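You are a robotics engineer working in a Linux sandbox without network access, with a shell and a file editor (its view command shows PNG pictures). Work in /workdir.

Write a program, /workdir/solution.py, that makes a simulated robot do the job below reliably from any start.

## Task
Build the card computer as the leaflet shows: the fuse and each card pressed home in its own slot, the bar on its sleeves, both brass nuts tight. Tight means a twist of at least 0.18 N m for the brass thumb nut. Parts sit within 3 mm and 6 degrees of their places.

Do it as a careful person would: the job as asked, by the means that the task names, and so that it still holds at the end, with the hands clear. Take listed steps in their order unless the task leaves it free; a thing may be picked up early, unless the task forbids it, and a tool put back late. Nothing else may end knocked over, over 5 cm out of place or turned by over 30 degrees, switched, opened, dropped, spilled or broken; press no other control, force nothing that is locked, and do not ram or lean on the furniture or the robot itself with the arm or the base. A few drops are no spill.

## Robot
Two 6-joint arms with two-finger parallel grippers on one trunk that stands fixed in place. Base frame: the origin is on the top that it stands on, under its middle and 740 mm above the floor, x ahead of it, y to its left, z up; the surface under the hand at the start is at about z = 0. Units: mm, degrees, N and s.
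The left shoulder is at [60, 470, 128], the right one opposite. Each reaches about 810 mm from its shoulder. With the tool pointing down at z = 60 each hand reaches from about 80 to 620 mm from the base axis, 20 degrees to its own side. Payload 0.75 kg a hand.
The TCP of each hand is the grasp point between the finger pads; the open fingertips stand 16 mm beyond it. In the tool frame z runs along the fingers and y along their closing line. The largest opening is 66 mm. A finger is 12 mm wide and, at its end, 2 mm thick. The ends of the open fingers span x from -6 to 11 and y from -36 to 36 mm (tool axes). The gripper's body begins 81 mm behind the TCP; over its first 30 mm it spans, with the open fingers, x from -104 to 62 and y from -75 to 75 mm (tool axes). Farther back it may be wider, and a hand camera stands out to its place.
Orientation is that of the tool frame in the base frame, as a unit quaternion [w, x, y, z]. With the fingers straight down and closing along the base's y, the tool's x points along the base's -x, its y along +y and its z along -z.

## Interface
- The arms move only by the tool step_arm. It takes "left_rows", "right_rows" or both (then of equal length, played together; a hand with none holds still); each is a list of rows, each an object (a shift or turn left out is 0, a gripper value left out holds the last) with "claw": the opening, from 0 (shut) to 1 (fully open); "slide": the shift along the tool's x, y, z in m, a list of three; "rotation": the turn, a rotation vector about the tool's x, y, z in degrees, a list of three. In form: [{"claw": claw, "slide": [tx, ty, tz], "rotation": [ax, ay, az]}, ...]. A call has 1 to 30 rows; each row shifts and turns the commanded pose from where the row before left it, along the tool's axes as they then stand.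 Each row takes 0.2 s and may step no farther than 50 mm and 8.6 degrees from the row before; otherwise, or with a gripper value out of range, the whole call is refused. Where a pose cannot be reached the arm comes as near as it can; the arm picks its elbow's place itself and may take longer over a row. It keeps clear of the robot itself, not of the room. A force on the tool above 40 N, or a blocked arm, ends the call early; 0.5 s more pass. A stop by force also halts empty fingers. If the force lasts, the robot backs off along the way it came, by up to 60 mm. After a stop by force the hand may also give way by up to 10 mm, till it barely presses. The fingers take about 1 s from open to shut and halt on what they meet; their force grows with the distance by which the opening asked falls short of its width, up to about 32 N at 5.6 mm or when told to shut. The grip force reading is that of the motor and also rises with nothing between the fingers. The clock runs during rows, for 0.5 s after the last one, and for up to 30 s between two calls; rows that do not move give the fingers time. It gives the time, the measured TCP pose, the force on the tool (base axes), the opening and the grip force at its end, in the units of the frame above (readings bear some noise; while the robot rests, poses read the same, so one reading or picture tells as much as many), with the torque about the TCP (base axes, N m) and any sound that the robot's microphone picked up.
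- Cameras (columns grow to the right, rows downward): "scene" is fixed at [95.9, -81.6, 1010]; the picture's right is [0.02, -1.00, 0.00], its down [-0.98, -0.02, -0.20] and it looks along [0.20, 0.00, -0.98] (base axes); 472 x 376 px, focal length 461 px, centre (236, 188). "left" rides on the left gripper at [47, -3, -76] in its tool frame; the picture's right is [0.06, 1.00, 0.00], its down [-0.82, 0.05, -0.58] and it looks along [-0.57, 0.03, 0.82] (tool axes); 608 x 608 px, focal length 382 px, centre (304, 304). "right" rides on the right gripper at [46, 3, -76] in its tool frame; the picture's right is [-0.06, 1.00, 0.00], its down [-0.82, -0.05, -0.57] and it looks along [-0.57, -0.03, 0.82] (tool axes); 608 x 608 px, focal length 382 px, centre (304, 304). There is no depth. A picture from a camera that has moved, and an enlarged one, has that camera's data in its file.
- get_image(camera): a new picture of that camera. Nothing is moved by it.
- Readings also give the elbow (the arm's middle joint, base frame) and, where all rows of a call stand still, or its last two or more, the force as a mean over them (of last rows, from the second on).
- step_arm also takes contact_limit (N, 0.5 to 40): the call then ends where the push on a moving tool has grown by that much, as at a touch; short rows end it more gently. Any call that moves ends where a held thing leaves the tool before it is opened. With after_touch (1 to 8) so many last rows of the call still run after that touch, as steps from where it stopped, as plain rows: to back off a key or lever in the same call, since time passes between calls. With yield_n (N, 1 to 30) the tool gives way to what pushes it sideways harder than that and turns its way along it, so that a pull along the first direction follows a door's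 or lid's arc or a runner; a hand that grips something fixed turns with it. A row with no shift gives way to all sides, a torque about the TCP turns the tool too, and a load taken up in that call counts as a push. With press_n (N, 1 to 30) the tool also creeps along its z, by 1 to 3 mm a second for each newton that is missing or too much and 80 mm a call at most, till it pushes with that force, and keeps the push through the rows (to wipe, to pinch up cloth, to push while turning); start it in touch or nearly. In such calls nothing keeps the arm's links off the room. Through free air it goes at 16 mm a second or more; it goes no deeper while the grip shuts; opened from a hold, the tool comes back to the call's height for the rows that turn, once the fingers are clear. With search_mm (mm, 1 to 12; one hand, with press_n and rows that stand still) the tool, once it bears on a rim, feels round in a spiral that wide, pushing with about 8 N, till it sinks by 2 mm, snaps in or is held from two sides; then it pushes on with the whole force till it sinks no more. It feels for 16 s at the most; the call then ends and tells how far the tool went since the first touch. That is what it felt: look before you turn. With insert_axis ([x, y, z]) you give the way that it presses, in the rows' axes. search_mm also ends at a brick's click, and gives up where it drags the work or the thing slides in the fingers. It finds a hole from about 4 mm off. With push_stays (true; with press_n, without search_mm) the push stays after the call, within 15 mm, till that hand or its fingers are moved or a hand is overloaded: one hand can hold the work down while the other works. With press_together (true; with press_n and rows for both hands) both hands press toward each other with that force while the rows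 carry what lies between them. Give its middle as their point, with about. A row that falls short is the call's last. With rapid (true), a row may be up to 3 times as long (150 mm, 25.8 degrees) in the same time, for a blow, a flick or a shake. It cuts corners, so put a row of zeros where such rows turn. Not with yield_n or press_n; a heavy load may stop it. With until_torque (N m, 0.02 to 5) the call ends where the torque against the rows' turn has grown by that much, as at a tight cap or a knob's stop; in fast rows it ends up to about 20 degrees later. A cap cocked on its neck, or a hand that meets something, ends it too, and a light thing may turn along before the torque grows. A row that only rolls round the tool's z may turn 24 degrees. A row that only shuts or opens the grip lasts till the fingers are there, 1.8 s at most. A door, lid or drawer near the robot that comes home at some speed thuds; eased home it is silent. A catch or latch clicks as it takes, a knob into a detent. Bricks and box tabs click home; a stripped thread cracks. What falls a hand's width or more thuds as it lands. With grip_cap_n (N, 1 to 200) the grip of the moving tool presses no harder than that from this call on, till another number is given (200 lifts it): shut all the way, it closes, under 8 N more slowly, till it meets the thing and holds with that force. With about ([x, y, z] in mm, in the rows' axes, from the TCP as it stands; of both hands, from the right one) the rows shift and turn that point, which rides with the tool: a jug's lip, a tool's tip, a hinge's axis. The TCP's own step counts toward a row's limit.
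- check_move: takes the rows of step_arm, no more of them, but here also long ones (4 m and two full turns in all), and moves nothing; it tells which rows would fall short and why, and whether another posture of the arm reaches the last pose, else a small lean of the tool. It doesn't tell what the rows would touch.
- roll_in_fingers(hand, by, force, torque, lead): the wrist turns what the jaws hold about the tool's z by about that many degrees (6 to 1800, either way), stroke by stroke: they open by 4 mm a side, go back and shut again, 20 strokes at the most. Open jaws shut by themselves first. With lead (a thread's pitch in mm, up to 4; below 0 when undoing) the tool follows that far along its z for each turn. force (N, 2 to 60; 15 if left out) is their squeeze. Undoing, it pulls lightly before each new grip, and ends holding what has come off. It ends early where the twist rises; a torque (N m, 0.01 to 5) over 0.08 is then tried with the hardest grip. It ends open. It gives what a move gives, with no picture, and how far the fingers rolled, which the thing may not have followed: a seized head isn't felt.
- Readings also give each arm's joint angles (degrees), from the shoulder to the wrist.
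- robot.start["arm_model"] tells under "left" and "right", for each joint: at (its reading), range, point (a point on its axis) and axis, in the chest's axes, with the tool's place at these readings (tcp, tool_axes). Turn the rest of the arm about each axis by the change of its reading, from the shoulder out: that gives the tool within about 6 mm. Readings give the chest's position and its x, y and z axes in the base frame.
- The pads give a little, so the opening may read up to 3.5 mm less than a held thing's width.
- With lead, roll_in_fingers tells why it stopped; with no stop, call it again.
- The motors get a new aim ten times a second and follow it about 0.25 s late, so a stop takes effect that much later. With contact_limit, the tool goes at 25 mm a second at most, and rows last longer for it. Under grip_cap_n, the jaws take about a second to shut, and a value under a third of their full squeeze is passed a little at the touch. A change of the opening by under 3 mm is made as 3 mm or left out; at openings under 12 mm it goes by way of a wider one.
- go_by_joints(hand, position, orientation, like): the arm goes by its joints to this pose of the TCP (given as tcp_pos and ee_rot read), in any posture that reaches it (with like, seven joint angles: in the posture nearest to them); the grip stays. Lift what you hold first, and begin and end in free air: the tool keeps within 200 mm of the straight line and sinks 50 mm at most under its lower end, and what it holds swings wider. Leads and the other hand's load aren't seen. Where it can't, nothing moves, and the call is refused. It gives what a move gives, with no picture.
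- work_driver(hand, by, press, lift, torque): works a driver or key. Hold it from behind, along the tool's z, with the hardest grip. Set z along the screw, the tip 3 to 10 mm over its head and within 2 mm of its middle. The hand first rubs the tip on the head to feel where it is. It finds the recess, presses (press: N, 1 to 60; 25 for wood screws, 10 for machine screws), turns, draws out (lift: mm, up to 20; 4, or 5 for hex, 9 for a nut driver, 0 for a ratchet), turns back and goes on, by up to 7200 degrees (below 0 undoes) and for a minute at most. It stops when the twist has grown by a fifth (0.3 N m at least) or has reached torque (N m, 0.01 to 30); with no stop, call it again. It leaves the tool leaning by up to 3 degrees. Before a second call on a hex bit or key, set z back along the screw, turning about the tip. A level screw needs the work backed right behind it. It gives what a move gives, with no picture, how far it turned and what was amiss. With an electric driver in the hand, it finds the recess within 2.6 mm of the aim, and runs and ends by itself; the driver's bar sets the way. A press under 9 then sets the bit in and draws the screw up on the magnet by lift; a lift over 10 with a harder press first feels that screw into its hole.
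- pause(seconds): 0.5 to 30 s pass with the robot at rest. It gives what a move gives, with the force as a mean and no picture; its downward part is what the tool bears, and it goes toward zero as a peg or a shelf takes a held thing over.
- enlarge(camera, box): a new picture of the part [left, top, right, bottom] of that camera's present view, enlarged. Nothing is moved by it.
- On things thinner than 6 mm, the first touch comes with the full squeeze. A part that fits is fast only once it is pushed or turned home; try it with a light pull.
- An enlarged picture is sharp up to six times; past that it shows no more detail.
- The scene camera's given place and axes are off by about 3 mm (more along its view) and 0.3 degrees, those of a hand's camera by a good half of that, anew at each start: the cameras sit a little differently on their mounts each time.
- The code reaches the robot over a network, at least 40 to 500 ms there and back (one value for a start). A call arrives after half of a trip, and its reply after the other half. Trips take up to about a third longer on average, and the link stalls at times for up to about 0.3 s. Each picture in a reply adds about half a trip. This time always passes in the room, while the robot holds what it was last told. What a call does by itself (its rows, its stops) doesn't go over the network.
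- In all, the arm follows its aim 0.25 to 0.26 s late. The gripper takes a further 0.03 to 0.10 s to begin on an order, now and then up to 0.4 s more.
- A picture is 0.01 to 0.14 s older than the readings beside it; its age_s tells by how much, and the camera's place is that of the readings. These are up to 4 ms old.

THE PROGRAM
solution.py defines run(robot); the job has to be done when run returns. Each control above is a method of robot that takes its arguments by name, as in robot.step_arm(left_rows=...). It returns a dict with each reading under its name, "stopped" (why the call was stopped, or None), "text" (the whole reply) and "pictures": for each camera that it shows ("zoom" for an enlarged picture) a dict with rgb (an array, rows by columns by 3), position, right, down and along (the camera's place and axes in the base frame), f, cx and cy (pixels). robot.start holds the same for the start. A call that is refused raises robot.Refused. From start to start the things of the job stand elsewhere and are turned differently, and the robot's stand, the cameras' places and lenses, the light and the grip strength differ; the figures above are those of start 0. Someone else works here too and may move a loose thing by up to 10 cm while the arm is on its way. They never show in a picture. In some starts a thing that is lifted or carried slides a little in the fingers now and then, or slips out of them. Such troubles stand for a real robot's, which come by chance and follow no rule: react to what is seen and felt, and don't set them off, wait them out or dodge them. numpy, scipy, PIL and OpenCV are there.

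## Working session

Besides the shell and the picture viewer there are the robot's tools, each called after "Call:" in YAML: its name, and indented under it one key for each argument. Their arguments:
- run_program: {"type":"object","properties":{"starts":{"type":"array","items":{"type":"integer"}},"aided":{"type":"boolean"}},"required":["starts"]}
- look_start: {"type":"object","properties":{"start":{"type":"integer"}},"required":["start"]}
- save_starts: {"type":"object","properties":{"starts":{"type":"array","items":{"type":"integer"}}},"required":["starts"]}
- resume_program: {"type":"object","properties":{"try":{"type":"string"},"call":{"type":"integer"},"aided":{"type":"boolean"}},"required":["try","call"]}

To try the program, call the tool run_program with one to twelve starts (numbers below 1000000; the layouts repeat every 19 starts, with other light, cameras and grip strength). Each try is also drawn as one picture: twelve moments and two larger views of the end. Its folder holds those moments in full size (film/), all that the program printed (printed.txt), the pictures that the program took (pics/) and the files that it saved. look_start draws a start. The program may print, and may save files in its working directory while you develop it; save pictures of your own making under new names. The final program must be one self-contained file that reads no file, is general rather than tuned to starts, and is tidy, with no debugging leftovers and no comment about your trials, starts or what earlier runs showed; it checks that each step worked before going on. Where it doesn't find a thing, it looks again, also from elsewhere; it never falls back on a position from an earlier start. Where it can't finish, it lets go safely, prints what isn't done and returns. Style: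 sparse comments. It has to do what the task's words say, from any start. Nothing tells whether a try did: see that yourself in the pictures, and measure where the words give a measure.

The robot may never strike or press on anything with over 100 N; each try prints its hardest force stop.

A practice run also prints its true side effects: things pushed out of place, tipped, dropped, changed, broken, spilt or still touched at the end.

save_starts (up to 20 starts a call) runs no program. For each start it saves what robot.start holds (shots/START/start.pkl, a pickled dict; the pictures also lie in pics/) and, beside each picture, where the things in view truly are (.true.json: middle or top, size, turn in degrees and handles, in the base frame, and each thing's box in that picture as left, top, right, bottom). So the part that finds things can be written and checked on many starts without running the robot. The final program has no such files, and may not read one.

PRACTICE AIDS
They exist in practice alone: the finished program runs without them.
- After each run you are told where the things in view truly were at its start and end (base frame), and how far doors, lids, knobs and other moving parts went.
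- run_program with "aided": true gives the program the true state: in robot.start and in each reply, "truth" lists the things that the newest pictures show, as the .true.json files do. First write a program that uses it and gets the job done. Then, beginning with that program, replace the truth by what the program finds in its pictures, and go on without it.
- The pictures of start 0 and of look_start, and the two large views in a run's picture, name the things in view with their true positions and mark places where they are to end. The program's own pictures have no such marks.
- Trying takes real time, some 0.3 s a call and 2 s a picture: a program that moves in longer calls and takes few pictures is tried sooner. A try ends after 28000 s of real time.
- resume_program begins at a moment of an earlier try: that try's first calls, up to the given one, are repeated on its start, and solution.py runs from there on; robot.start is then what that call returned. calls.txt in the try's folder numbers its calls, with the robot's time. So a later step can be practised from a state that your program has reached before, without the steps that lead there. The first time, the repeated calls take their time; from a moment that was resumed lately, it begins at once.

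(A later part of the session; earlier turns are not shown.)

```bash
cd /workdir; cp solution.py keep/solution_055.py; ls runs/055_start119 | head; wc -l runs/055_start119/calls.txt; head -5 runs/055_start119/calls.txt | cut -c1-300; for s in $(seq 112 123); do echo "$s: $(grep -ciE 'thud|left the tool|crack' runs/055_start$s/calls.txt) $(cat runs/055_start$s/printed.txt | tr '\n' ' ')"; done; cat src/d_arm.py | sed -n 1,370p
```

```text
calls.txt
film
film.png
pics
printed.txt
solution.py
1429 runs/055_start119/calls.txt
1 5.1 s step_arm
2 10.3 s step_arm
3 15.8 s step_arm
4 15.9 s get_image
5 20.1 s step_arm
112: 0 The computer is built. 
113: 0 The computer is built. 
114: 0 The computer is built. 
115: 0 Trouble: the nut is not where it was. The computer is built. 
116: 0 The computer is built. 
117: 0 The computer is built. 
118: 0 The computer is built. 
119: 0 Trouble: the spot for the nut is not free. Trouble: the spot for the nut is not free. Trouble: the nut is not where it was. The computer is built. 
120: 0 The computer is built. 
121: 0 The computer is built. 
122: 0 The computer is built. 
123: 0 The computer is built. 


# ---------------------------------------------------------------- the arms

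class Link:
    """The connection to the robot, with its latest readings."""

    def __init__(self, robot):
        self.robot = robot
        self.state = dict(robot.start)
        self.start_pictures = robot.start["pictures"]

    def call(self, control, **arguments):
        try:
            reply = getattr(self.robot, control)(**arguments)
        except self.robot.Refused as refusal:
            raise Trouble(f"{control} was refused: {refusal}") from None
        self.state.update(reply)
        return reply

    def picture(self, camera, window=None):
        if window is None:
            return self.call("get_image", camera=camera)["pictures"][camera]
        return self.call("enlarge", camera=camera, box=window)["pictures"]["zoom"]


def camera_pose(picture):
    return with_axes(picture["position"], [picture[k] for k in ("right", "down", "along")])


class Kinematics:
    """One arm's geometry. A Kalman filter learns how its readings err: joint offsets, sag, base and camera mount."""

    PRIOR = np.r_[1, 1, 1, 2.5, 2.5, 3, 2, 2.5, 4, 4, 20, 20, 4, 0.5, 0.5, 3, 0.2, 0.2, 0.3, 0.2, 0.2, 0.2]
    SCATTER = np.diag(np.square([0.3, 0.3, 0.3, 0.07, 0.07, 0.07]))

    def __init__(self, state, side):
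        model = state["arm_model"][side]
        self.used = [i for i, axis in enumerate(model["axis"]) if norm(axis) > 0.5]
        chest = with_axes(state["chest position"], state["chest axes"])
        self.zero = np.array(model["at"])[self.used]
        self.limits = np.array(model["range"])[self.used]
        self.pivots = apply(chest, np.array(model["point"])[self.used])
        self.axes = unit(np.array(model["axis"])[self.used]) @ chest[:3, :3].T
        self.rest = chest @ with_axes(model["tcp"], model["tool_axes"])
        self.wrist = apply(inv(self.rest), self.pivots[4])
        self.world = np.eye(4)
        self.errors = np.zeros(len(self.PRIOR))
        self.doubt = np.diag(np.square(self.PRIOR))

    def chain(self, q):
        """Tool pose, and the point and direction of each joint, in the robot's base frame."""
        T, points, axes = np.eye(4), [], []
        for point, axis, angle in zip(self.pivots, self.axes, q - self.zero):
            points.append(T[:3, :3] @ point + T[:3, 3])
            axes.append(T[:3, :3] @ axis)
            joint = frame(0, 0, 0, *(axis * angle))
            joint[:3, 3] = point - joint[:3, :3] @ point
            T = T @ joint
        return T @ self.rest, np.array(points), np.array(axes)

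    def solve(self, pose):
        """Joint angles for a pose in the base frame, elbow up and wrist bent down; None when out of reach."""
        axes, shoulder = self.axes, self.pivots[1]
        upper, fore = self.pivots[2] - shoulder, self.pivots[4] - self.pivots[2]
        wrist = apply(pose, self.wrist) - shoulder
        cosine = (wrist @ wrist - upper @ upper - fore @ fore) / (2 * norm(upper) * norm(fore))
        if abs(cosine) > 1:
            return None
        q = np.zeros(6)

        def turned(*joints):
            return np.linalg.multi_dot([np.eye(3)] + [frame(0, 0, 0, *(axes[j] * q[j]))[:3, :3] for j in joints])

        q[0] = angle_about(axes[0], np.cross(axes[1], UP), wrist)
        q[2] = np.degrees(np.arccos(cosine)) - angle_about(axes[2], upper, fore)
        q[1] = angle_about(axes[1], upper + turned(2) @ fore, wrist @ turned(0))
        left = turned(0, 1, 2).T @ pose[:3, :3] @ self.rest[:3, :3].T
        pointing = left @ self.rest[:3, 2]
        q[3] = angle_about(axes[3], self.rest[:3, 2], pointing)
        q[4] = angle_about(axes[4], self.rest[:3, 2], pointing @ turned(3))
        q[5] = angle_about(axes[5], axes[4], left @ axes[4] @ turned(3, 4))
        return (q + self.zero + 180) % 360 - 180

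    def loads(self, q):
        """The weight's leverage on each joint."""
        T, points, axes = self.chain(q)
        masses = np.array([points[1] + points[2], points[2] + points[4], 1.2 * points[4] + 0.8 * T[:3, 3]]) / 2
        load = [(masses[first:] - points[j]).sum(0) @ [axes[j, 1], -axes[j, 0], 0] for j, first in ((1, 0), (2, 1), (3, 2), (4, 2))]
        return np.r_[0, load, 0] / 1200

    def give(self, q, errors):
        """How far each joint truly stands from its reading."""
        return errors[:6] + np.r_[0, errors[6:10], 0] * self.loads(q)

    def command(self, q):
        """The joint angles to ask for, as the shoulder comes to rest below its command."""
        return np.clip(q - [0, 2.3, 0, 0, 0, 0] * (self.loads(q) - self.loads(self.zero)), *(self.limits + [3, -3]).T)

    def base(self, errors):
        return self.world @ frame(*self.pivots[0]) @ frame(*errors[10:16]) @ frame(*-self.pivots[0])

    def corrected(self, q, reading, errors):
        bent = self.chain(q + self.give(q, errors))[0]
        return self.base(errors) @ bent @ inv(self.chain(q)[0]) @ reading @ frame(*errors[16:])

    def posture(self, target):
        """The joint readings that put the tool at the target; None when out of reach."""
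        q = self.solve(inv(self.base(self.errors)) @ target @ inv(frame(*self.errors[16:])))
        if q is None:
            return None
        q = q - self.give(q - self.give(q, self.errors), self.errors)
        return q if (q > self.limits[:, 0] + 3).all() and (q < self.limits[:, 1] - 3).all() else None

    def predict(self, q):
        return self.base(self.errors) @ self.chain(q + self.give(q, self.errors))[0] @ frame(*self.errors[16:])

    def strain(self, target):
        """A cost that grows as the arm nears a stretched elbow, a straight wrist, a joint's limit or its own base."""
        q = self.posture(target)
        if q is None:
            return np.inf
        room = np.minimum(q - self.limits[:, 0], self.limits[:, 1] - q)
        foot = apply(inv(self.chain(q)[0]), self.pivots[0] * [1, 1, 0] + 31 * UP)
        clear = min(norm(np.abs(foot - [-11, 0, -102]) - [0, 16, 0]) - 176, norm(np.abs(foot - [0, 0, -27]) - [0, 37, 0]) - 140)
        if q[2] < 26 or q[4] < 15 or room.min() < 7 or clear < 5:
            return np.inf
        return (np.square(np.maximum(0, [4 - q[2] / 15, 2.7 - q[4] / 15, 3 - clear / 15])).sum()
                + np.maximum(0, 2.5 - room / 8).sum() + abs(q[5]) / 300)

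    def uncertainty(self, q, reading):
        """Sensitivity of the tool's pose (in its own axes) to the errors, and its covariance."""
        back = inv(self.corrected(q, reading, self.errors))
        trials = self.errors + 0.01 * np.eye(len(self.errors))
        H = np.array([gap(np.eye(4), back @ self.corrected(q, reading, e)) / 0.01 for e in trials]).T
        return H, H @ self.doubt @ H.T + self.SCATTER

    def learn(self, H, covariance, change, information):
        gain = self.doubt @ H.T @ inv(covariance)
        self.errors = self.errors + gain @ change
        self.doubt = self.doubt - gain @ (covariance - inv(inv(covariance) + information)) @ gain.T


class Arm(Kinematics):
    SLACK = np.array([1.0, 1.5, 1.2, 1.4, 0.7, 0.8])        # a move of each joint that overcomes its friction
    COMPLIANCE = np.array([0.25, 0.21, 0.19, 0.8, 0.31, 2.0])       # degrees for each N m

    def __init__(self, link, side):
        super().__init__(link.state, side)
        self.link, self.side = link, side
        self.mount = inv(self.rest) @ camera_pose(link.state["pictures"][side])
        self.gains = white_balance([link.state["pictures"][side]])
        self.aim = self.reading()
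        self.parked, self.anchor = False, None
        self.settled, self.slack, self.lag = np.zeros((3, 6))

    def value(self, name):
        return self.link.state[f"{self.side}_{name}"]

    def joints(self):
        return np.array(self.value("joint angles"))[self.used]

    def width(self):
        return self.value("gripper_width")

    def reading(self):
        T = frame(*self.value("tcp_pos"))
        T[:3, :3] = Rotation.from_quat(np.roll(self.value("ee_rot"), -1)).as_matrix()
        return T

    def tool(self):
        return self.corrected(self.joints(), self.reading(), self.errors)

    def trail(self):
        """How far each joint stands behind its command."""
        asked, reached = self.solve(self.aim), self.solve(self.reading())
        if asked is None or reached is None:
            raise Trouble(f"the {self.side} arm is at the end of its reach")
        return asked - reached

    def find_fingers(self, picture):
        """Corrects the camera's mount by where it sees the fingers."""
        fit = fit_model(finger_outline(self.width()), np.eye(4), [View(picture, self.mount)], [],
                        [2, 2, 3, 0.15, 0.15, 0.15], self.mount, 5)
        if fit.score > 0.8:
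            self.mount = inv(fit.pose) @ self.mount
        return fit.score > 0.8

    def view(self, picture):
        """The picture with its camera's pose: the one last located, if the arm has not moved since."""
        still = self.anchor is not None and norm(gap(self.anchor[0], self.reading())) < 0.15
        view = View(picture, self.anchor[1] if still else self.tool() @ self.mount, [(finger_blind(self.width()), inv(self.mount))], self.gains)
        view.located = still
        return view

    def locate(self, view, landmark, scene):
        """Corrects the view, and later readings, by where the picture shows the fixed landmark."""
        H, covariance = self.uncertainty(self.joints(), self.reading())
        tool = view.pose @ inv(self.mount)
        lever = apply(inv(tool), np.zeros(3))
        spread = np.c_[np.eye(3), np.radians(np.cross(np.eye(3), lever)).T]
        reach = np.clip(3 * np.sqrt(np.trace(spread @ covariance @ spread.T)), 2.5, 30)
        fit = fit_model(landmark, np.eye(4), [view], scene, covariance, tool, reach)
        change = gap(np.eye(4), inv(tool) @ inv(fit.pose) @ tool)
        if fit.score < 0.62 or fit.count < 60 or change @ inv(covariance) @ change > 60:
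            return False
        self.learn(H, covariance, change, fit.information)
        view.pose, view.located = inv(fit.pose) @ view.pose, True
        self.anchor = self.reading(), view.pose
        return True

    def find_board(self, picture, board):
        """Makes the board's frame this arm's world, if the picture shows it."""
        view = self.view(picture)
        for guess in board_guesses(view):
            fit = fit_model(board, guess, [view], [], [15, 15, 20, 5, 5, 5], reach=16)
            if fit.score > 0.68 and fit.count > 150:
                eye = inv(fit.pose) @ view.pose
                turn = frame(rz=-heading(fit.pose))
                self.world = frame(*(eye[:2, 3] - (turn @ view.pose)[:2, 3])) @ turn
                H, covariance = self.uncertainty(self.joints(), self.reading())
                self.learn(H, covariance, gap(np.eye(4), inv(self.tool()) @ eye @ inv(self.mount)), inv(100 * self.SCATTER))
                return True
        return False

    def step(self, rows, end, **options):
        """Plays rows that take the command to the end pose. Returns why they stopped or fell short, if they did."""
        reply = self.link.call("step_arm", **{f"{self.side}_rows": rows}, **options)
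        stopped = reply["stopped"] or ("out of reach" if "out of reach" in reply["text"] else None)
        self.aim = self.reading() if stopped else end
        if stopped and not reply["stopped"]:
            with contextlib.suppress(Trouble):      # sets the command to where the arm stands, as a stop does
                self.link.call("go_by_joints", hand=self.side, position=self.value("tcp_pos"), orientation=self.value("ee_rot"),
                               like=self.value("joint angles"))
        return stopped

    def claw(self, opening):
        self.step([{"claw": float(np.clip(opening / 66, 0, 1))}, {}], self.aim)

    def roll(self, to, rate, **options):
        """Turns the last joint to this angle. Returns why it stopped early, if it did."""
        by = to - self.solve(self.aim)[5]
        count, lag = int(abs(by) / rate) + 1, gap(self.reading(), self.aim)
        stopped = self.step([{"rotation": [0, 0, by / count]}] * count + [{}], self.aim @ frame(rz=by), **options)
        if stopped:
            self.play([moved(self.aim, lag[:3])])
        return stopped

    def twist(self, last):
        """Turns the last joint on toward this angle, slowly once it meets resistance and till that is full or the pads slide.
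        Returns the twist that it held."""
        for _ in range(4):
            if self.joints()[5] > last - 8 or not self.roll(last, 12, until_torque=0.2):
                break
            twists = [0.0]
            while self.joints()[5] < last - 3 and len(twists) < 22 and self.width() > 20:
                self.roll(self.solve(self.aim)[5] + np.clip(20 * (TWIST - twists[-1]), 0.8, 3), 12)
                twists.append(self.value("wrist_torque")[2])
                if min(twists[-2:]) > TWIST:
                    return min(twists[-2:])
                if min(twists[-12:]) > 0.2:
                    return np.mean(twists[-8:])
            if twists[-1] > 0.15 or self.width() < 20:
                break
        return 0.0

    def play(self, poses):
        """Commands a list of poses (as read). Returns why it stopped early, if it did."""
        poses = [T for a, b in zip([self.aim] + poses, poses) for T in line(a, b, 40, 8)]
        for first in range(0, len(poses), 28):
            chunk = poses[first:first + 28]
            steps = [inv(a) @ b for a, b in zip([self.aim] + chunk, chunk)]
            stopped = self.step([{"slide": (s[:3, 3] / 1000).tolist(), "rotation": turn_of(s).tolist()} for s in steps] + [{}], chunk[-1])
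            if stopped:
                return stopped
        return None

    def nudged(self, change):
        """The present command, shifted and turned in world axes."""
        return moved(self.aim, (np.reshape(np.r_[change, 0, 0, 0][:6], (2, 3)) @ self.world[:3, :3]).ravel())

    def shift(self, change, step=12.0):
        return self.play(line(self.aim, self.nudged(change), step))

    def swing(self, postures):
        stopped = self.play([self.chain(q)[0] for q in postures])
        if stopped:
            raise Trouble(f"the {self.side} arm was stopped on its way ({stopped})")

    def settle(self, target, within, tries, tips=((0, 0, 0),)):
        """Steers to the target. Every try comes in from above and from the same side, so that the joints lag alike."""
        q, above = self.posture(target), self.posture(raised(target, 12))
        if q is None or above is None:
            raise Trouble(f"the {self.side} arm cannot reach its target")
        known = np.abs(q - self.settled).max() < 5
        if not known:
            way = np.where(np.abs(above - q) > 0.3, np.sign(above - q), [1, -1, -1, 1, 1, 1])
            self.slack = way * np.maximum(np.abs(above - q), self.SLACK)
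            self.lag = self.trail() + 0.7 * (above - q)
        self.settled = q
        for attempt in range(tries):
            self.swing([q + self.lag + k * self.slack for k in (0.5, 1, 1, 0.66, 0.33, 0.13, 0)])
            self.lag += (self.trail() - self.lag) * (0.8 if known or attempt else 1)
            if near(self.tool(), target, tips, within):
                return True
        return False

    def lift(self, height, step=7.0):
        """Goes straight up. The joints first take up their slack, or the tool would start off sideways."""
        start, q, above = self.tool(), self.solve(self.aim), self.solve(raised(self.aim, 10))
        if q is not None and above is not None:
            self.swing([q + 0.7 * self.SLACK * np.clip((above - q) / 0.3, -1, 1)])
        for count in range(int(height / step) + 6):
            miss = gap(self.tool(), raised(start, height))
            if miss[2] < 3 or self.shift(np.r_[0.7 * miss[:2], min(step + 2 * count, miss[2] + 1)], 4.0):
                break

    def force(self):
        return self.value("wrist_force")[2]

    def yielding(self):
        """How far the tool shifts and turns, in world axes, for each newton that pushes it straight up."""
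        T, points, axes = self.chain(self.joints())
        jacobian = np.r_[np.radians(np.cross(axes, T[:3, 3] - points)).T, axes.T]
        give = jacobian @ (self.COMPLIANCE * np.degrees(jacobian[2]) / 1000)
        return (give.reshape(2, 3) @ self.world[:3, :3].T).ravel()

    def wiggle(self, radius):
        turns = np.linspace(0, 2 * np.pi, 9)
        return self.play([self.nudged([radius * np.cos(a), radius * np.sin(a), 0]) for a in turns] + [self.aim])

    def lower(self, target, tips=((0, 0, 0),), feel=8.0, entry=0.0, firm=(0.0, 0.0)):
        """Goes straight down to the target, slowly at the entry's height. It stops where the push stays at feel or, below the
        first figure of firm, reaches the second. The command allows for the joints' give, so that the push is straight.
        Ends eased off, and returns the height that was left."""
        idle, free, sunk = self.force(), self.reading()[2, 3] - self.aim[2, 3], 0.0
        stalls, left, skew = 0, np.inf, np.zeros(6)
        for count in range(90):
            misses, push = apply(target, tips) - apply(self.tool(), tips), self.force() - idle
            miss, give, behind = misses.mean(0), self.yielding(), self.reading()[2, 3] - self.aim[2, 3]
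            limit, patience = (min(firm[1], 35 - idle), 0) if -miss[2] < firm[0] else (feel, 3 if entry else 1)
            stalls = stalls + 1 if push > limit - 1.5 and left + miss[2] < 0.5 else 0
            left, touching = -miss[2], push > 3.5
            free = free if touching else behind
            sunk = behind - free
            if left < 0.5 or stalls > patience:
                break
            if stalls and entry:
                if self.wiggle(1.0 + stalls):
                    return left
                continue
            change = np.zeros(6)
            if touching:
                change[2] = -give[2] * np.clip(0.8 * (limit + 1 - push), 0, 4)
                sunk -= change[2]
            else:
                drop = min(4 + count, 7, max(0.9 * left, 1))
                if left > entry - 3:
                    astray = norm(misses[:, :2], axis=1).max() > 0.8 and left > entry
                    drop = min(drop, np.clip((left - entry) / 2, 0.8, 4) if astray else max(3, left - entry - 3))
                change = np.r_[0.65 * np.clip(miss[:2], -1.5, 1.5), 0, 0.4 * np.clip(gap(self.tool(), target)[3:], -1, 1)]
                change[:3] -= np.cross(np.radians(change[3:]), self.tool()[:3, :3] @ np.mean(tips, axis=0))
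                change = change * np.clip(1 - (entry - left) / 40, 0, 1) - [0, 0, drop, 0, 0, 0]
            wanted = -sunk * give / give[2] * [1, 1, 0, 1, 1, 1]
            if self.shift(change + wanted - skew, 3.0):
                return left
            skew = wanted
        if sunk > 1:
            self.shift(np.r_[0, 0, sunk, 0, 0, 0] - skew, 8.0)
        return left
```

View /workdir/runs/055_start119/film.png

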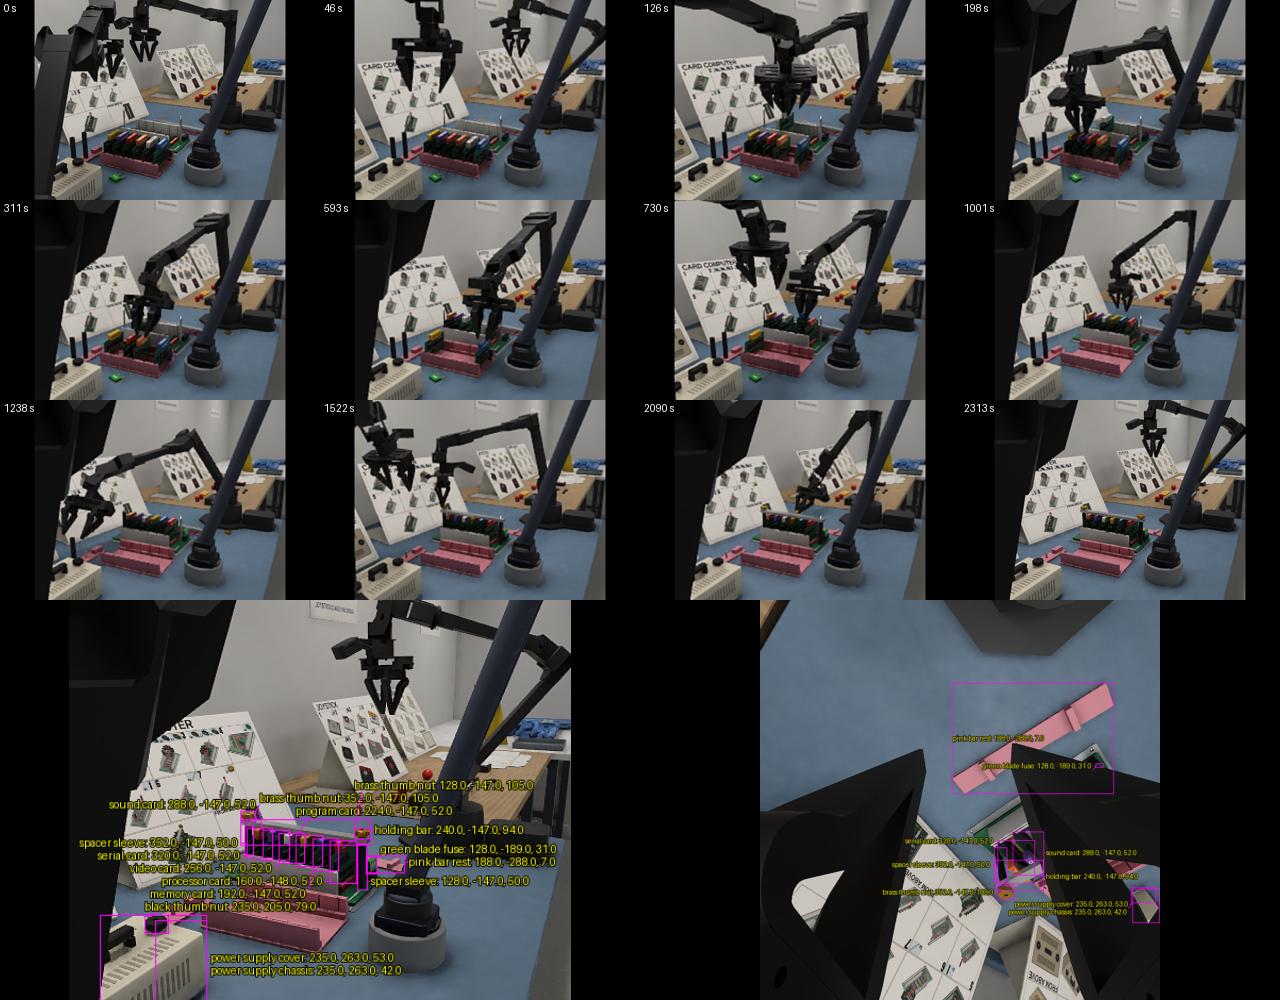

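```bash
cd /workdir; ls runs/055_start119/pics | grep png | wc -l; ls runs/055_start119/pics | grep png | tail -120 | tr '\n' ' '; echo; cat runs/055_start119/pics/$(ls runs/055_start119/pics | grep json | tail -1); echo; grep -nE 'get_image|enlarge' runs/055_start119/calls.txt | awk '{print $2"s:"$4}' | tail -130 | tr '\n' ' '; ls runs/055_start119/film
```

```text
209
167_right.png 171_left.png 172_zoom.png 173_right.png 196_right.png 223_right.png 227_right.png 248_left.png 249_zoom.png 250_right.png 254_left.png 255_zoom.png 256_right.png 282_left.png 283_zoom.png 284_right.png 289_left.png 290_zoom.png 291_right.png 316_right.png 344_right.png 349_right.png 370_left.png 371_zoom.png 372_right.png 376_left.png 377_zoom.png 378_right.png 405_right.png 428_right.png 431_right.png 451_left.png 452_zoom.png 453_right.png 460_left.png 461_zoom.png 462_right.png 465_left.png 466_zoom.png 467_right.png 473_left.png 474_zoom.png 475_right.png 499_left.png 500_zoom.png 501_right.png 506_zoom.png 507_right.png 529_left.png 530_zoom.png 531_right.png 534_zoom.png 535_right.png 557_zoom.png 558_right.png 564_zoom.png 565_right.png 569_left.png 570_zoom.png 571_right.png 577_zoom.png 578_right.png 609_right.png 631_right.png 634_right.png 653_left.png 654_zoom.png 655_right.png 658_left.png 659_zoom.png 660_right.png 684_right.png 708_right.png 711_right.png 727_right.png 747_right.png 751_right.png 770_left.png 771_zoom.png 772_right.png 776_left.png 777_zoom.png 778_right.png 780_left.png 781_zoom.png 782_right.png 801_right.png 825_right.png 829_right.png 848_left.png 849_zoom.png 850_right.png 855_left.png 856_zoom.png 857_right.png 882_left.png 883_zoom.png 884_right.png 892_right.png 897_right.png 919_left.png 920_zoom.png 921_right.png 924_left.png 925_zoom.png 926_right.png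 930_left.png 931_zoom.png 932_right.png 959_left.png 960_zoom.png 961_right.png 968_right.png 971_right.png 988_left.png 989_zoom.png 990_right.png 995_left.png 996_zoom.png 997_right.png 
{"position": [213.2, -142.0, 216.9], "right": [0.1153, 0.9904, -0.0763], "down": [0.898, -0.0711, 0.4344], "along": [0.4248, -0.1186, -0.8974], "f": 381.9, "cx": 304.0, "cy": 304.0, "age_s": 0.022}
711.5s:get_image 716.5s:enlarge 716.6s:get_image 740.8s:enlarge 740.9s:get_image 752.5s:enlarge 752.6s:get_image 760.2s:get_image 760.4s:enlarge 760.5s:get_image 770.0s:enlarge 770.1s:get_image 811.1s:get_image 844.9s:get_image 849.6s:get_image 878.8s:get_image 879.0s:enlarge 879.2s:get_image 883.9s:get_image 884.0s:enlarge 884.1s:get_image 911.0s:get_image 950.5s:get_image 955.0s:get_image 981.8s:get_image 1018.6s:get_image 1025.6s:get_image 1058.0s:get_image 1058.2s:enlarge 1058.2s:get_image 1065.0s:get_image 1065.2s:enlarge 1065.3s:get_image 1068.0s:get_image 1068.3s:enlarge 1068.4s:get_image 1091.4s:get_image 1132.8s:get_image 1139.5s:get_image 1168.2s:get_image 1168.3s:enlarge 1168.4s:get_image 1175.2s:get_image 1175.3s:enlarge 1175.4s:get_image 1206.9s:get_image 1207.1s:enlarge 1207.2s:get_image 1233.1s:get_image 1239.8s:get_image 1283.5s:get_image 1283.7s:enlarge 1283.8s:get_image 1288.4s:get_image 1288.6s:enlarge 1288.7s:get_image 1295.5s:get_image 1295.6s:enlarge 1295.8s:get_image 1328.2s:get_image 1328.4s:enlarge 1328.5s:get_image 1349.4s:get_image 1353.9s:get_image 1378.1s:get_image 1378.3s:enlarge 1378.4s:get_image 1387.3s:get_image 1387.5s:enlarge 1387.6s:get_image 1405.2s:get_image 1405.4s:enlarge 1405.5s:get_image 1420.2s:get_image 1424.7s:get_image 1467.1s:get_image 1471.8s:get_image 1497.3s:get_image 1497.5s:enlarge 1497.5s:get_image 1502.1s:get_image 1502.3s:enlarge 1502.4s:get_image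 1671.8s:get_image 1672.0s:enlarge 1672.0s:get_image 1689.5s:get_image 1696.4s:get_image 1823.8s:get_image 1828.1s:get_image 1830.6s:get_image 1834.6s:get_image 1836.7s:get_image 1839.9s:get_image 1841.6s:get_image 1847.7s:get_image 1851.2s:get_image 1853.0s:get_image 1855.3s:get_image 1859.3s:get_image 1861.8s:get_image 1888.4s:get_image 1917.5s:get_image 1921.8s:get_image 1924.0s:get_image 1927.9s:get_image 1930.0s:get_image 1933.8s:get_image 1937.9s:get_image 1942.2s:get_image 1945.7s:get_image 1947.8s:get_image 1949.8s:get_image 1954.5s:get_image 1958.5s:get_image 1991.4s:get_image 1996.2s:get_image 2056.5s:get_image 2061.4s:get_image 2116.8s:get_image 2121.4s:get_image 2151.4s:get_image 2151.6s:enlarge 2151.7s:get_image 2158.5s:get_image 2158.8s:enlarge 2158.9s:get_image 2299.7s:get_image 2300.0s:enlarge 2300.1s:get_image 00_0s.png
01_46s.png
02_126s.png
03_198s.png
04_311s.png
05_593s.png
06_730s.png
07_1001s.png
08_1238s.png
09_1522s.png
10_2090s.png
11_2313s.png
```

```bash
cd /workdir; python3 - <<'E'
import os,re,cv2,numpy as np,json
d='runs/055_start119'
t={int(l.split()[0]):l.split()[1] for l in open(d+'/calls.txt')}
fs=sorted([f for f in os.listdir(d+'/pics') if f.endswith('png')],key=lambda f:int(f.split('_')[0]))
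fs=[f for f in fs if int(f.split('_')[0])>1120]
print(len(fs),[(f,t.get(int(f.split('_')[0]))) for f in fs])
ims=[]
for f in fs[:42]:
    im=cv2.resize(cv2.imread(d+'/pics/'+f),(280,280),interpolation=cv2.INTER_AREA); cv2.putText(im,f[:-4]+' '+str(t.get(int(f.split('_')[0]))),(3,16),0,.5,(0,255,255),1); ims.append(im)
while len(ims)%7: ims.append(ims[0]*0)
cv2.imwrite('/tmp/m119.png',np.vstack([np.hstack(ims[i:i+7]) for i in range(0,len(ims),7)]))
E
sed -n 1180,1260p runs/055_start119/calls.txt | tr '\n' ';' | sed 's/ s step_arm//g'; sed -n 271,310p src/f_job.py
```

```text
47 [('1168_left.png', '1799.2'), ('1169_zoom.png', '1800.5'), ('1170_right.png', '1801.5'), ('1176_right.png', '1809.5'), ('1181_right.png', '1819.8'), ('1252_right.png', '1989.2'), ('1254_right.png', '1991.4'), ('1256_right.png', '1996.1'), ('1258_right.png', '1998.7'), ('1260_right.png', '2001.9'), ('1262_right.png', '2004.2'), ('1264_right.png', '2006.7'), ('1266_left.png', '2008.7'), ('1268_left.png', '2011.0'), ('1270_left.png', '2013.6'), ('1272_left.png', '2016.6'), ('1274_left.png', '2024.7'), ('1276_left.png', '2028.1'), ('1282_right.png', '2034.7'), ('1295_right.png', '2063.2'), ('1297_right.png', '2065.5'), ('1299_right.png', '2068.0'), ('1301_right.png', '2069.9'), ('1303_right.png', '2071.9'), ('1305_right.png', '2074.2'), ('1307_right.png', '2076.7'), ('1309_left.png', '2084.1'), ('1311_left.png', '2092.5'), ('1313_left.png', '2095.6'), ('1315_left.png', '2097.8'), ('1317_left.png', '2100.3'), ('1319_left.png', '2102.4'), ('1325_right.png', '2111.2'), ('1328_right.png', '2116.8'), ('1362_right.png', '2164.5'), ('1365_right.png', '2167.8'), ('1400_right.png', '2258.6'), ('1403_right.png', '2264.9'), ('1421_left.png', '2298.3'), ('1422_zoom.png', '2299.7'), ('1423_right.png', '2299.7'), ('1427_left.png',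 '2306.7'), ('1428_zoom.png', '2308.3'), ('1429_right.png', '2312.9'), ('1496_left.png', None), ('1497_zoom.png', None), ('1498_right.png', None)]
1180 1818.8;1181 1819.8;1182 1823.8;1183 1823.8 s get_image;1184 1828.0;1185 1828.1 s get_image;1186 1830.5;1187 1830.6 s get_image;1188 1834.6;1189 1834.6 s get_image;1190 1836.6;1191 1836.7 s get_image;1192 1839.9;1193 1839.9 s get_image;1194 1841.5;1195 1841.6 s get_image;1196 1847.7;1197 1847.7 s get_image;1198 1851.1;1199 1851.2 s get_image;1200 1853.0;1201 1853.0 s get_image;1202 1855.2;1203 1855.3 s get_image;1204 1859.3;1205 1859.3 s get_image;1206 1861.7;1207 1861.8 s get_image;1208 1874.5;1209 1880.9;1210 1887.3;1211 1888.3;1212 1888.4 s get_image;1213 1889.8;1214 1890.7;1215 1892.1;1216 1893.7;1217 1895.2;1218 1898.0;1219 1904.4;1220 1908.2;1221 1909.2;1222 1910.1;1223 1916.5;1224 1917.5;1225 1917.5 s get_image;1226 1921.7;1227 1921.8 s get_image;1228 1924.0;1229 1924.0 s get_image;1230 1927.9;1231 1927.9 s get_image;1232 1929.9;1233 1930.0 s get_image;1234 1933.8;1235 1933.8 s get_image;1236 1937.8;1237 1937.9 s get_image;1238 1942.2;1239 1942.2 s get_image;1240 1945.7;1241 1945.7 s get_image;1242 1947.7;1243 1947.8 s get_image;1244 1949.8;1245 1949.8 s get_image;1246 1954.4;1247 1954.5 s get_image;1248 1958.5;1249 1958.5 s get_image;1250 1976.3;1251 1982.8;1252 1989.2;1253 1991.3;1254 1991.4 s get_image;1255 1993.9;1256 1996.1;1257 1996.2 s get_image;1258 1998.7;1259 2000.9;1260 2001.9;            for flip in [] if options else part.flips:
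                part.pose = pose @ flip
                options += filter(None, [self.choose(part)])
        best = min(options, key=lambda plan: plan.cost + 10 * (not plan.final) + lean(plan.goal), default=None)
        part.pose = best.start if best else pose
        return best

    def assign(self, part):
        """Of two like parts, takes the one for this place that suits both places best."""
        for other in self.bench.parts:
            if other.name == part.name and other is not part and not other.done and other.pose is not None:
                costs = []
                for _ in range(2):
                    best = [self.plans(p, [p.pose], [p.goal @ twin for twin in p.twins])[:1] for p in (part, other)]
                    costs.append(sum(plan[0].cost if plan else 40 for plan in best))
                    part.pose, other.pose = other.pose, part.pose
                if costs[1] < costs[0]:
                    part.pose, other.pose = other.pose, part.pose

    # ------------------------------------------------------------ picking up

    def recheck(self, arm, part):
        """Looks at the part from close by. Returns how far it is from where it was taken to be."""
        expected, place = part.pose, part.place()
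        if not self.bench.confirm(part, self.look(arm)) or norm(part.place() - place) > 25:
            raise Trouble(f"the {part.name} is not where it was")
        return norm(gap(expected, part.pose))

    def grasp(self, part, picky=False):
        """Shuts the fingers on the part. Returns whether they hold it. If picky, it gives up a grip that proves cramped."""
        if part.plan is None:
            raise Trouble(f"the {part.name} is out of reach")
        arm, grip = part.plan.arm, part.plan.grip
        self.park(self.other(arm))

        def target(rise=0.0):
            return raised(part.righted() @ grip.pose, rise)

        terrain, above = self.bench.terrain(part), target(30) @ frame(z=-15)
        roomy = all(terrain.crowding(pose, 66) < 8 for pose in (above, target(20)))
```

View /tmp/m119.png

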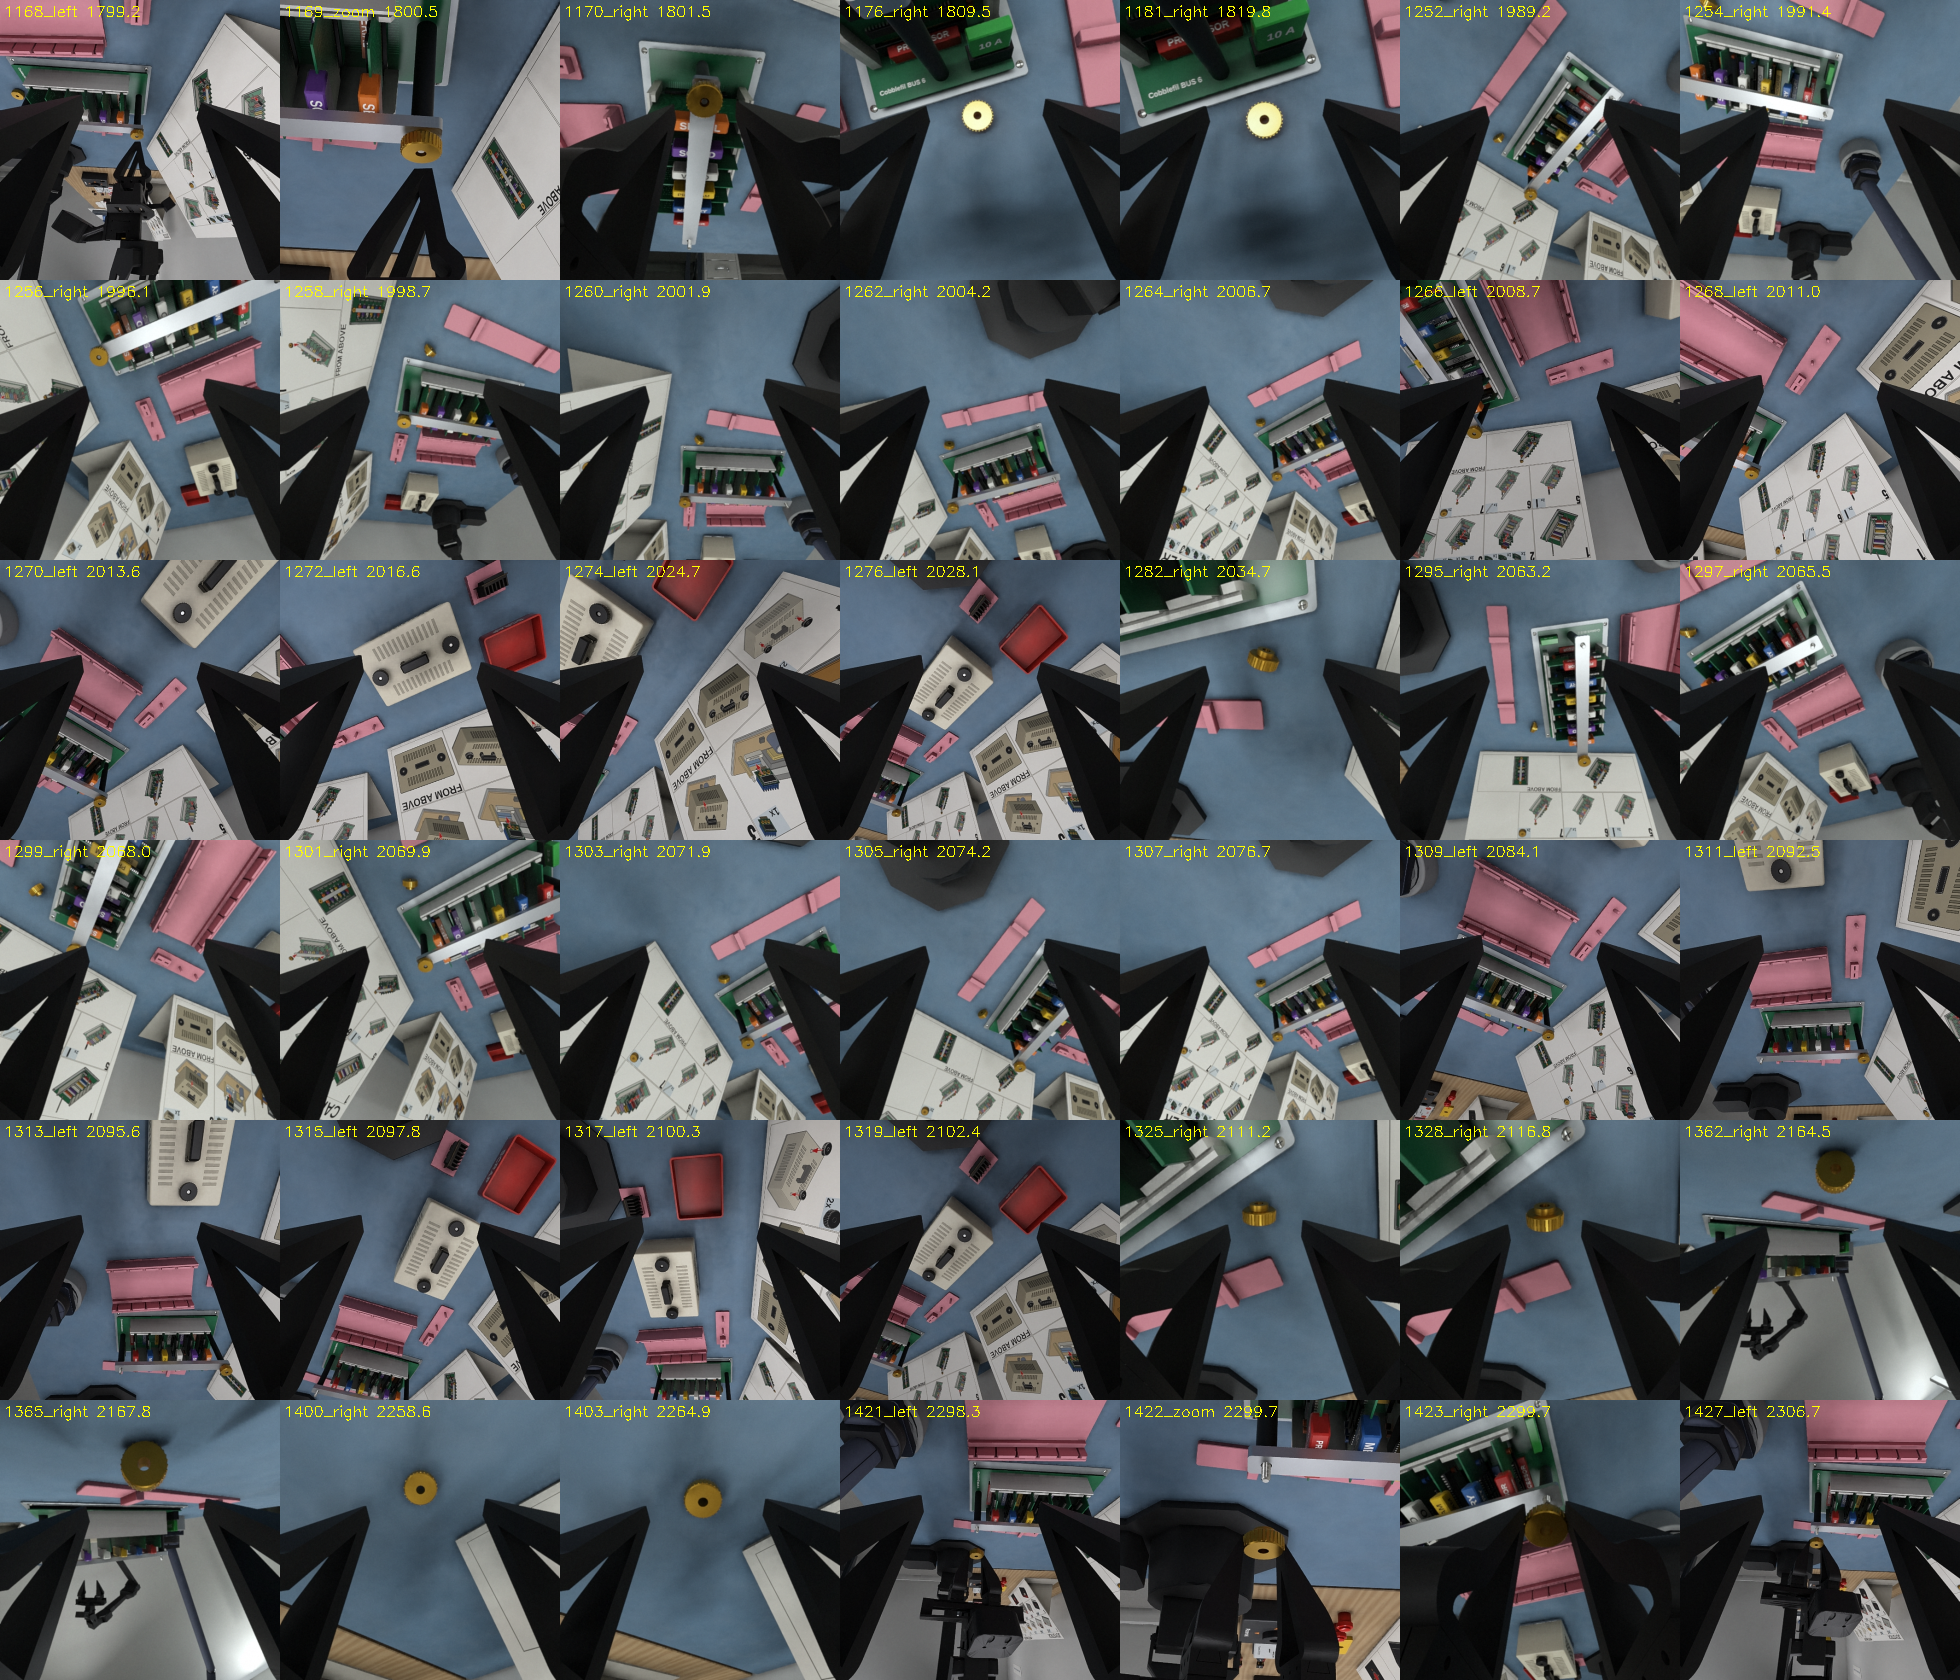

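```bash
cd /workdir; ls -d runs/*_start{5,43,62,81,100} 2>/dev/null; cat dev/trace.py | head -90; grep -n 'TROUBLE' runs/053_start100/log.txt runs/044_start81/log.txt | cut -c1-200
```

```text
runs/012_start5
runs/018_start5
runs/035_start5
runs/037_start5
runs/042_start62
runs/043_start5
runs/044_start81
runs/045_start5
runs/046_start5
runs/047_start5
runs/053_start100


import pickle,os,time,traceback
np.set_printoptions(precision=1,suppress=True,linewidth=200)
_L=open('log.txt','w'); _N={'calls':0,'t':0,'im':0}
def vec(T): return gap(np.eye(4),T)
def log(*a): print('[%d %.0fs]'%(_N['calls'],_N['t']),*[('%.2f'%x if isinstance(x,(float,np.floating)) else x) for x in a],file=_L,flush=True)
def overlay(view,shape,T,scene):
    im=np.ascontiguousarray((255*(view.rgb[:,:,::-1]/255)**.8).astype(np.uint8))
    e,_,P,ac,st=expected_edges(view,shape,T,list(scene))
    if len(e):
        fo,s=edge_candidates(view,P,ac,st,1.2); px,d=view.project(P); good=((abs(fo)<np.maximum(.45*view.f/d,1.3)[:,None])&(s>.15)).any(1)
        for q,a,g in zip(px,ac,good):
            t=a[::-1]*[1,-1]*1.2; cv2.line(im,tuple(np.round((q-t)*16).astype(int)),tuple(np.round((q+t)*16).astype(int)),(0,255,255) if g else (255,0,255),1,cv2.LINE_AA,4)
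    return im
_call=Link.call
def _c(self,control,**k):
    r=_call(self,control,**k); _N['calls']+=1; _N['t']=r.get('time',_N['t'])
    if r.get('stopped'): log('   STOP',r['stopped'][:130])
    snd=[l for l in r.get('text','').split('\n') if any(w in l.lower() for w in('sound','click','thud','crack','felt','rolled','sank','short'))]
    if snd: log('   TEXT',' | '.join(snd)[:400])
    return r
Link.call=_c
_fit=fit_model; _N['quiet']=0
def _keep(n,f,shape,guess,views,scene,spread,pivot,reach):
    if views: cv2.imwrite(n+'.jpg',np.hstack([overlay(v,shape,f.pose,scene) for v in views]))
    pickle.dump(([(cv2.imencode('.png',v.rgb)[1],v.f,v.centre,v.pose,v.blinds) for v in views],shape,guess,scene,spread,pivot,reach,f.pose),open(n+'.pkl','wb'))
def fit_model(shape,guess,views,scene,spread,pivot=None,reach=6.0):
    f=_fit(shape,guess,views,scene,spread,pivot,reach); args=(shape,guess,views,scene,spread,pivot,reach)
    if 0<len(shape.pieces)<12 and len(shape.edges)>6:
        if not _N.get('best') or f.score>_N['best'][0].score: _N['best']=(f,args)
        if not _N['quiet']:
            _N['im']+=1; n='f%03d'%_N['im']; log('  fit',n,f.score,f.count,len(views),'at',vec(f.pose)); _keep(n,f,*args)
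    return f
def _wrap(cls,name,pre=None,post=None,quiet=False):
    g=getattr(cls,name,None)
    if g is None: return
    def w(self,*a,**k):
        if pre: pre(self,*a,**k)
        _N['quiet']+=quiet
        try: r=g(self,*a,**k)
        except Trouble as e:
            if not getattr(e,'seen',0):
                log('TROUBLE in',name,e); e.seen=1
                if name=='inspect' and _N.get('best'): log('   best x%d'%_N['calls'],_N['best'][0].score); _keep('x%d'%_N['calls'],_N['best'][0],*_N['best'][1])
            raise
        finally: _N['quiet']-=quiet
        if post: post(self,r,*a,**k)
        return r
    setattr(cls,name,w)
def _miss(s,target,*a,**k):
    tip=frame(*np.mean(np.reshape(k.get('tips',next((x for x in a if np.ndim(x)==2),(0,0,0))),(-1,3)),0)); return gap(s.tool()@tip,target@tip)
def _c0(s,*a,**k): _N['c0']=_N['calls']; _N['F']=[]
_wrap(Arm,'settle',_c0,lambda s,r,*a,**k:log('  settle',r,_N['calls']-_N['c0'],_miss(s,*a,**k)))
_wrap(Arm,'lower',_c0,lambda s,r,*a,**k:log('  lower',_N['calls']-_N['c0'],_miss(s,*a,**k),'left %.1f'%r,'F',' '.join('%.0f/%.0f'%f for f in _N['F'][-14:]),_N['lat']))
_wrap(Arm,'claw',None,lambda s,r,o,**k:log('  claw',o,s.width(),s.value('finger_force')) if o<1 else 0)
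_wrap(Arm,'locate',lambda s,v,*a:_N.__setitem__('b',v.pose),lambda s,r,v,*a:0 if _N['quiet'] or r and norm(vec(v.pose@inv(_N['b'])))<1.5 else log('  locate',s.side,r,vec(v.pose@inv(_N['b']))))
_wrap(Bench,'confirm',lambda s,p,*a:_N.update(p=p.pose,best=None),lambda s,r,p,v:(r or _keep('x%d'%_N['calls'],_N['best'][0],*_N['best'][1]) if _N['best'] else 0,log('  confirm',r,_N['best'][0].score if _N['best'] else '','moved',gap(_N['p'],p.pose),'at',vec(p.pose)),cv2.imwrite('c%03d.jpg'%_N['calls'],overlay(v,p.shape,p.pose,s.scene(p)))),True)
def _insp(s,r,arm,p,*a):
    if not _N['best']: return log('  inspect nothing')
    _N['im']+=1; n='f%03d'%_N['im']; f,args=_N['best']; log('  inspect',n,f.score,f.count,len(args[2]),'held moved',vec(p.held@inv(_N['h'])@frame(z=11))-[0,0,11,0,0,0],'at',vec(p.pose)); _keep(n,f,*args)
def _insp0(s,arm,p,*a): _N['h']=p.held; _N['best']=None
_wrap(Job,'inspect',_insp0,_insp,True)
_wrap(Bench,'search',None,lambda s,r,p,*a,**k:log('  search',p.name,r,vec(p.pose) if r else ''),True)
_wrap(Bench,'hunt',lambda s,p,v:_N.update(p=p.pose,t0=time.time()),lambda s,r,p,v:log('  hunt',p.name,'%.0fs'%(time.time()-_N['t0']),'kept' if p.pose is _N['p'] else 'new',None if p.pose is None else (p.place().round(),round(lean(p.pose)))),True)
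_wrap(Job,'survey',lambda s:log('SURVEY'),lambda s,r:log('  found',*[p.name[:3]+str(None if p.pose is None else p.place().round().astype(int)) for p in s.bench.parts if not p.done]),True)
_wrap(Job,'choose',None,lambda s,r,p,*a,**k:log(' plan',p.name,None) if r is None else log(' plan',p.name,r.cost,r.arm.side,r.final,'pick',r.arm.posture(p.pose@r.grip.pose),'lean %.0f'%(180-lean(p.pose@r.grip.pose)),'put',r.arm.posture(r.goal@r.grip.pose),'lean %.0f'%(180-lean(r.goal@r.grip.pose)),'' if r.final else vec(r.goal)))
_wrap(Job,'travel',None,lambda s,r,a,T,*b:log('  travel miss',gap(a.tool(),T)[:3]) if norm(gap(a.tool(),T)[:3])>9 else 0)
_wrap(Job,'watch',None,lambda s,r,a,p,*b:log('  watch',r,s.other(a).tool()[:3,3]))
_wrap(Job,'fetch',lambda s,p,*a,**k:log('FETCH',p.name))
_wrap(Job,'insert',lambda s,a,p,*b,**k:log('INSERT',p.name))
_wrap(Job,'press',lambda s,p,*b,**k:log('PRESS',p.name),lambda s,r,p:log('  pressed',r))
_wrap(Job,'free_roll',None,lambda s,r,*a:log('  free roll',r))
_wrap(Job,'let_go',lambda s,p:log('LET GO',p.name,p.in_hand()))
_wrap(Job,'set_down',lambda s,p,T:log('SET DOWN',p.name,vec(T)))
_wrap(Job,'is_home',None,lambda s,r,a,p:log('  home',r))
_wrap(Job,'screw',lambda s,*a:log('SCREW'))
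_wrap(Job,'install')
def _sv(s,views):
    _N['sv']=_N.get('sv',0)+1
    if _N['sv']<4: pickle.dump([(cv2.imencode('.png',v.rgb)[1],v.f,v.centre,v.pose,v.blinds) for v in views],open('views%d.pkl'%_N['sv'],'wb'))
_wrap(Bench,'find_parts',_sv)
_wrap(Arm,'wiggle',None,lambda s,r,a:log('  wiggle',a,vec(s.tool())[:3],np.array(s.value('wrist_force'))))
_wrap(Job,'move_aside')
_J=open('joints.txt','w')
def _rec(s,r,*a,**k):
    if s.value('wrist_force')[2]>=max([f[1] for f in _N.get('F',[])]+[-99]): _N['lat']=np.array(s.value('wrist_force')[:2])
    _N.setdefault('F',[]).append((s.tool()[2,3],s.value('wrist_force')[2]))
    qa,qr=s.solve(s.aim),s.solve(s.reading())
    if qa is not None and qr is not None: print(_N['calls'],int(s.side=='left'),int(bool(r)),*np.r_[qa,qr,s.value('wrist_force'),s.value('wrist_torque'),vec(s.tool())[:3]].round(3),file=_J,flush=True)
runs/053_start100/log.txt:284:[867 1451s] TROUBLE in fetch the nut slipped out
runs/053_start100/log.txt:373:[1042 1830s] TROUBLE in fetch the nut is out of reach
runs/053_start100/log.txt:386:[1084 1957s] TROUBLE in fetch the nut is out of reach
```

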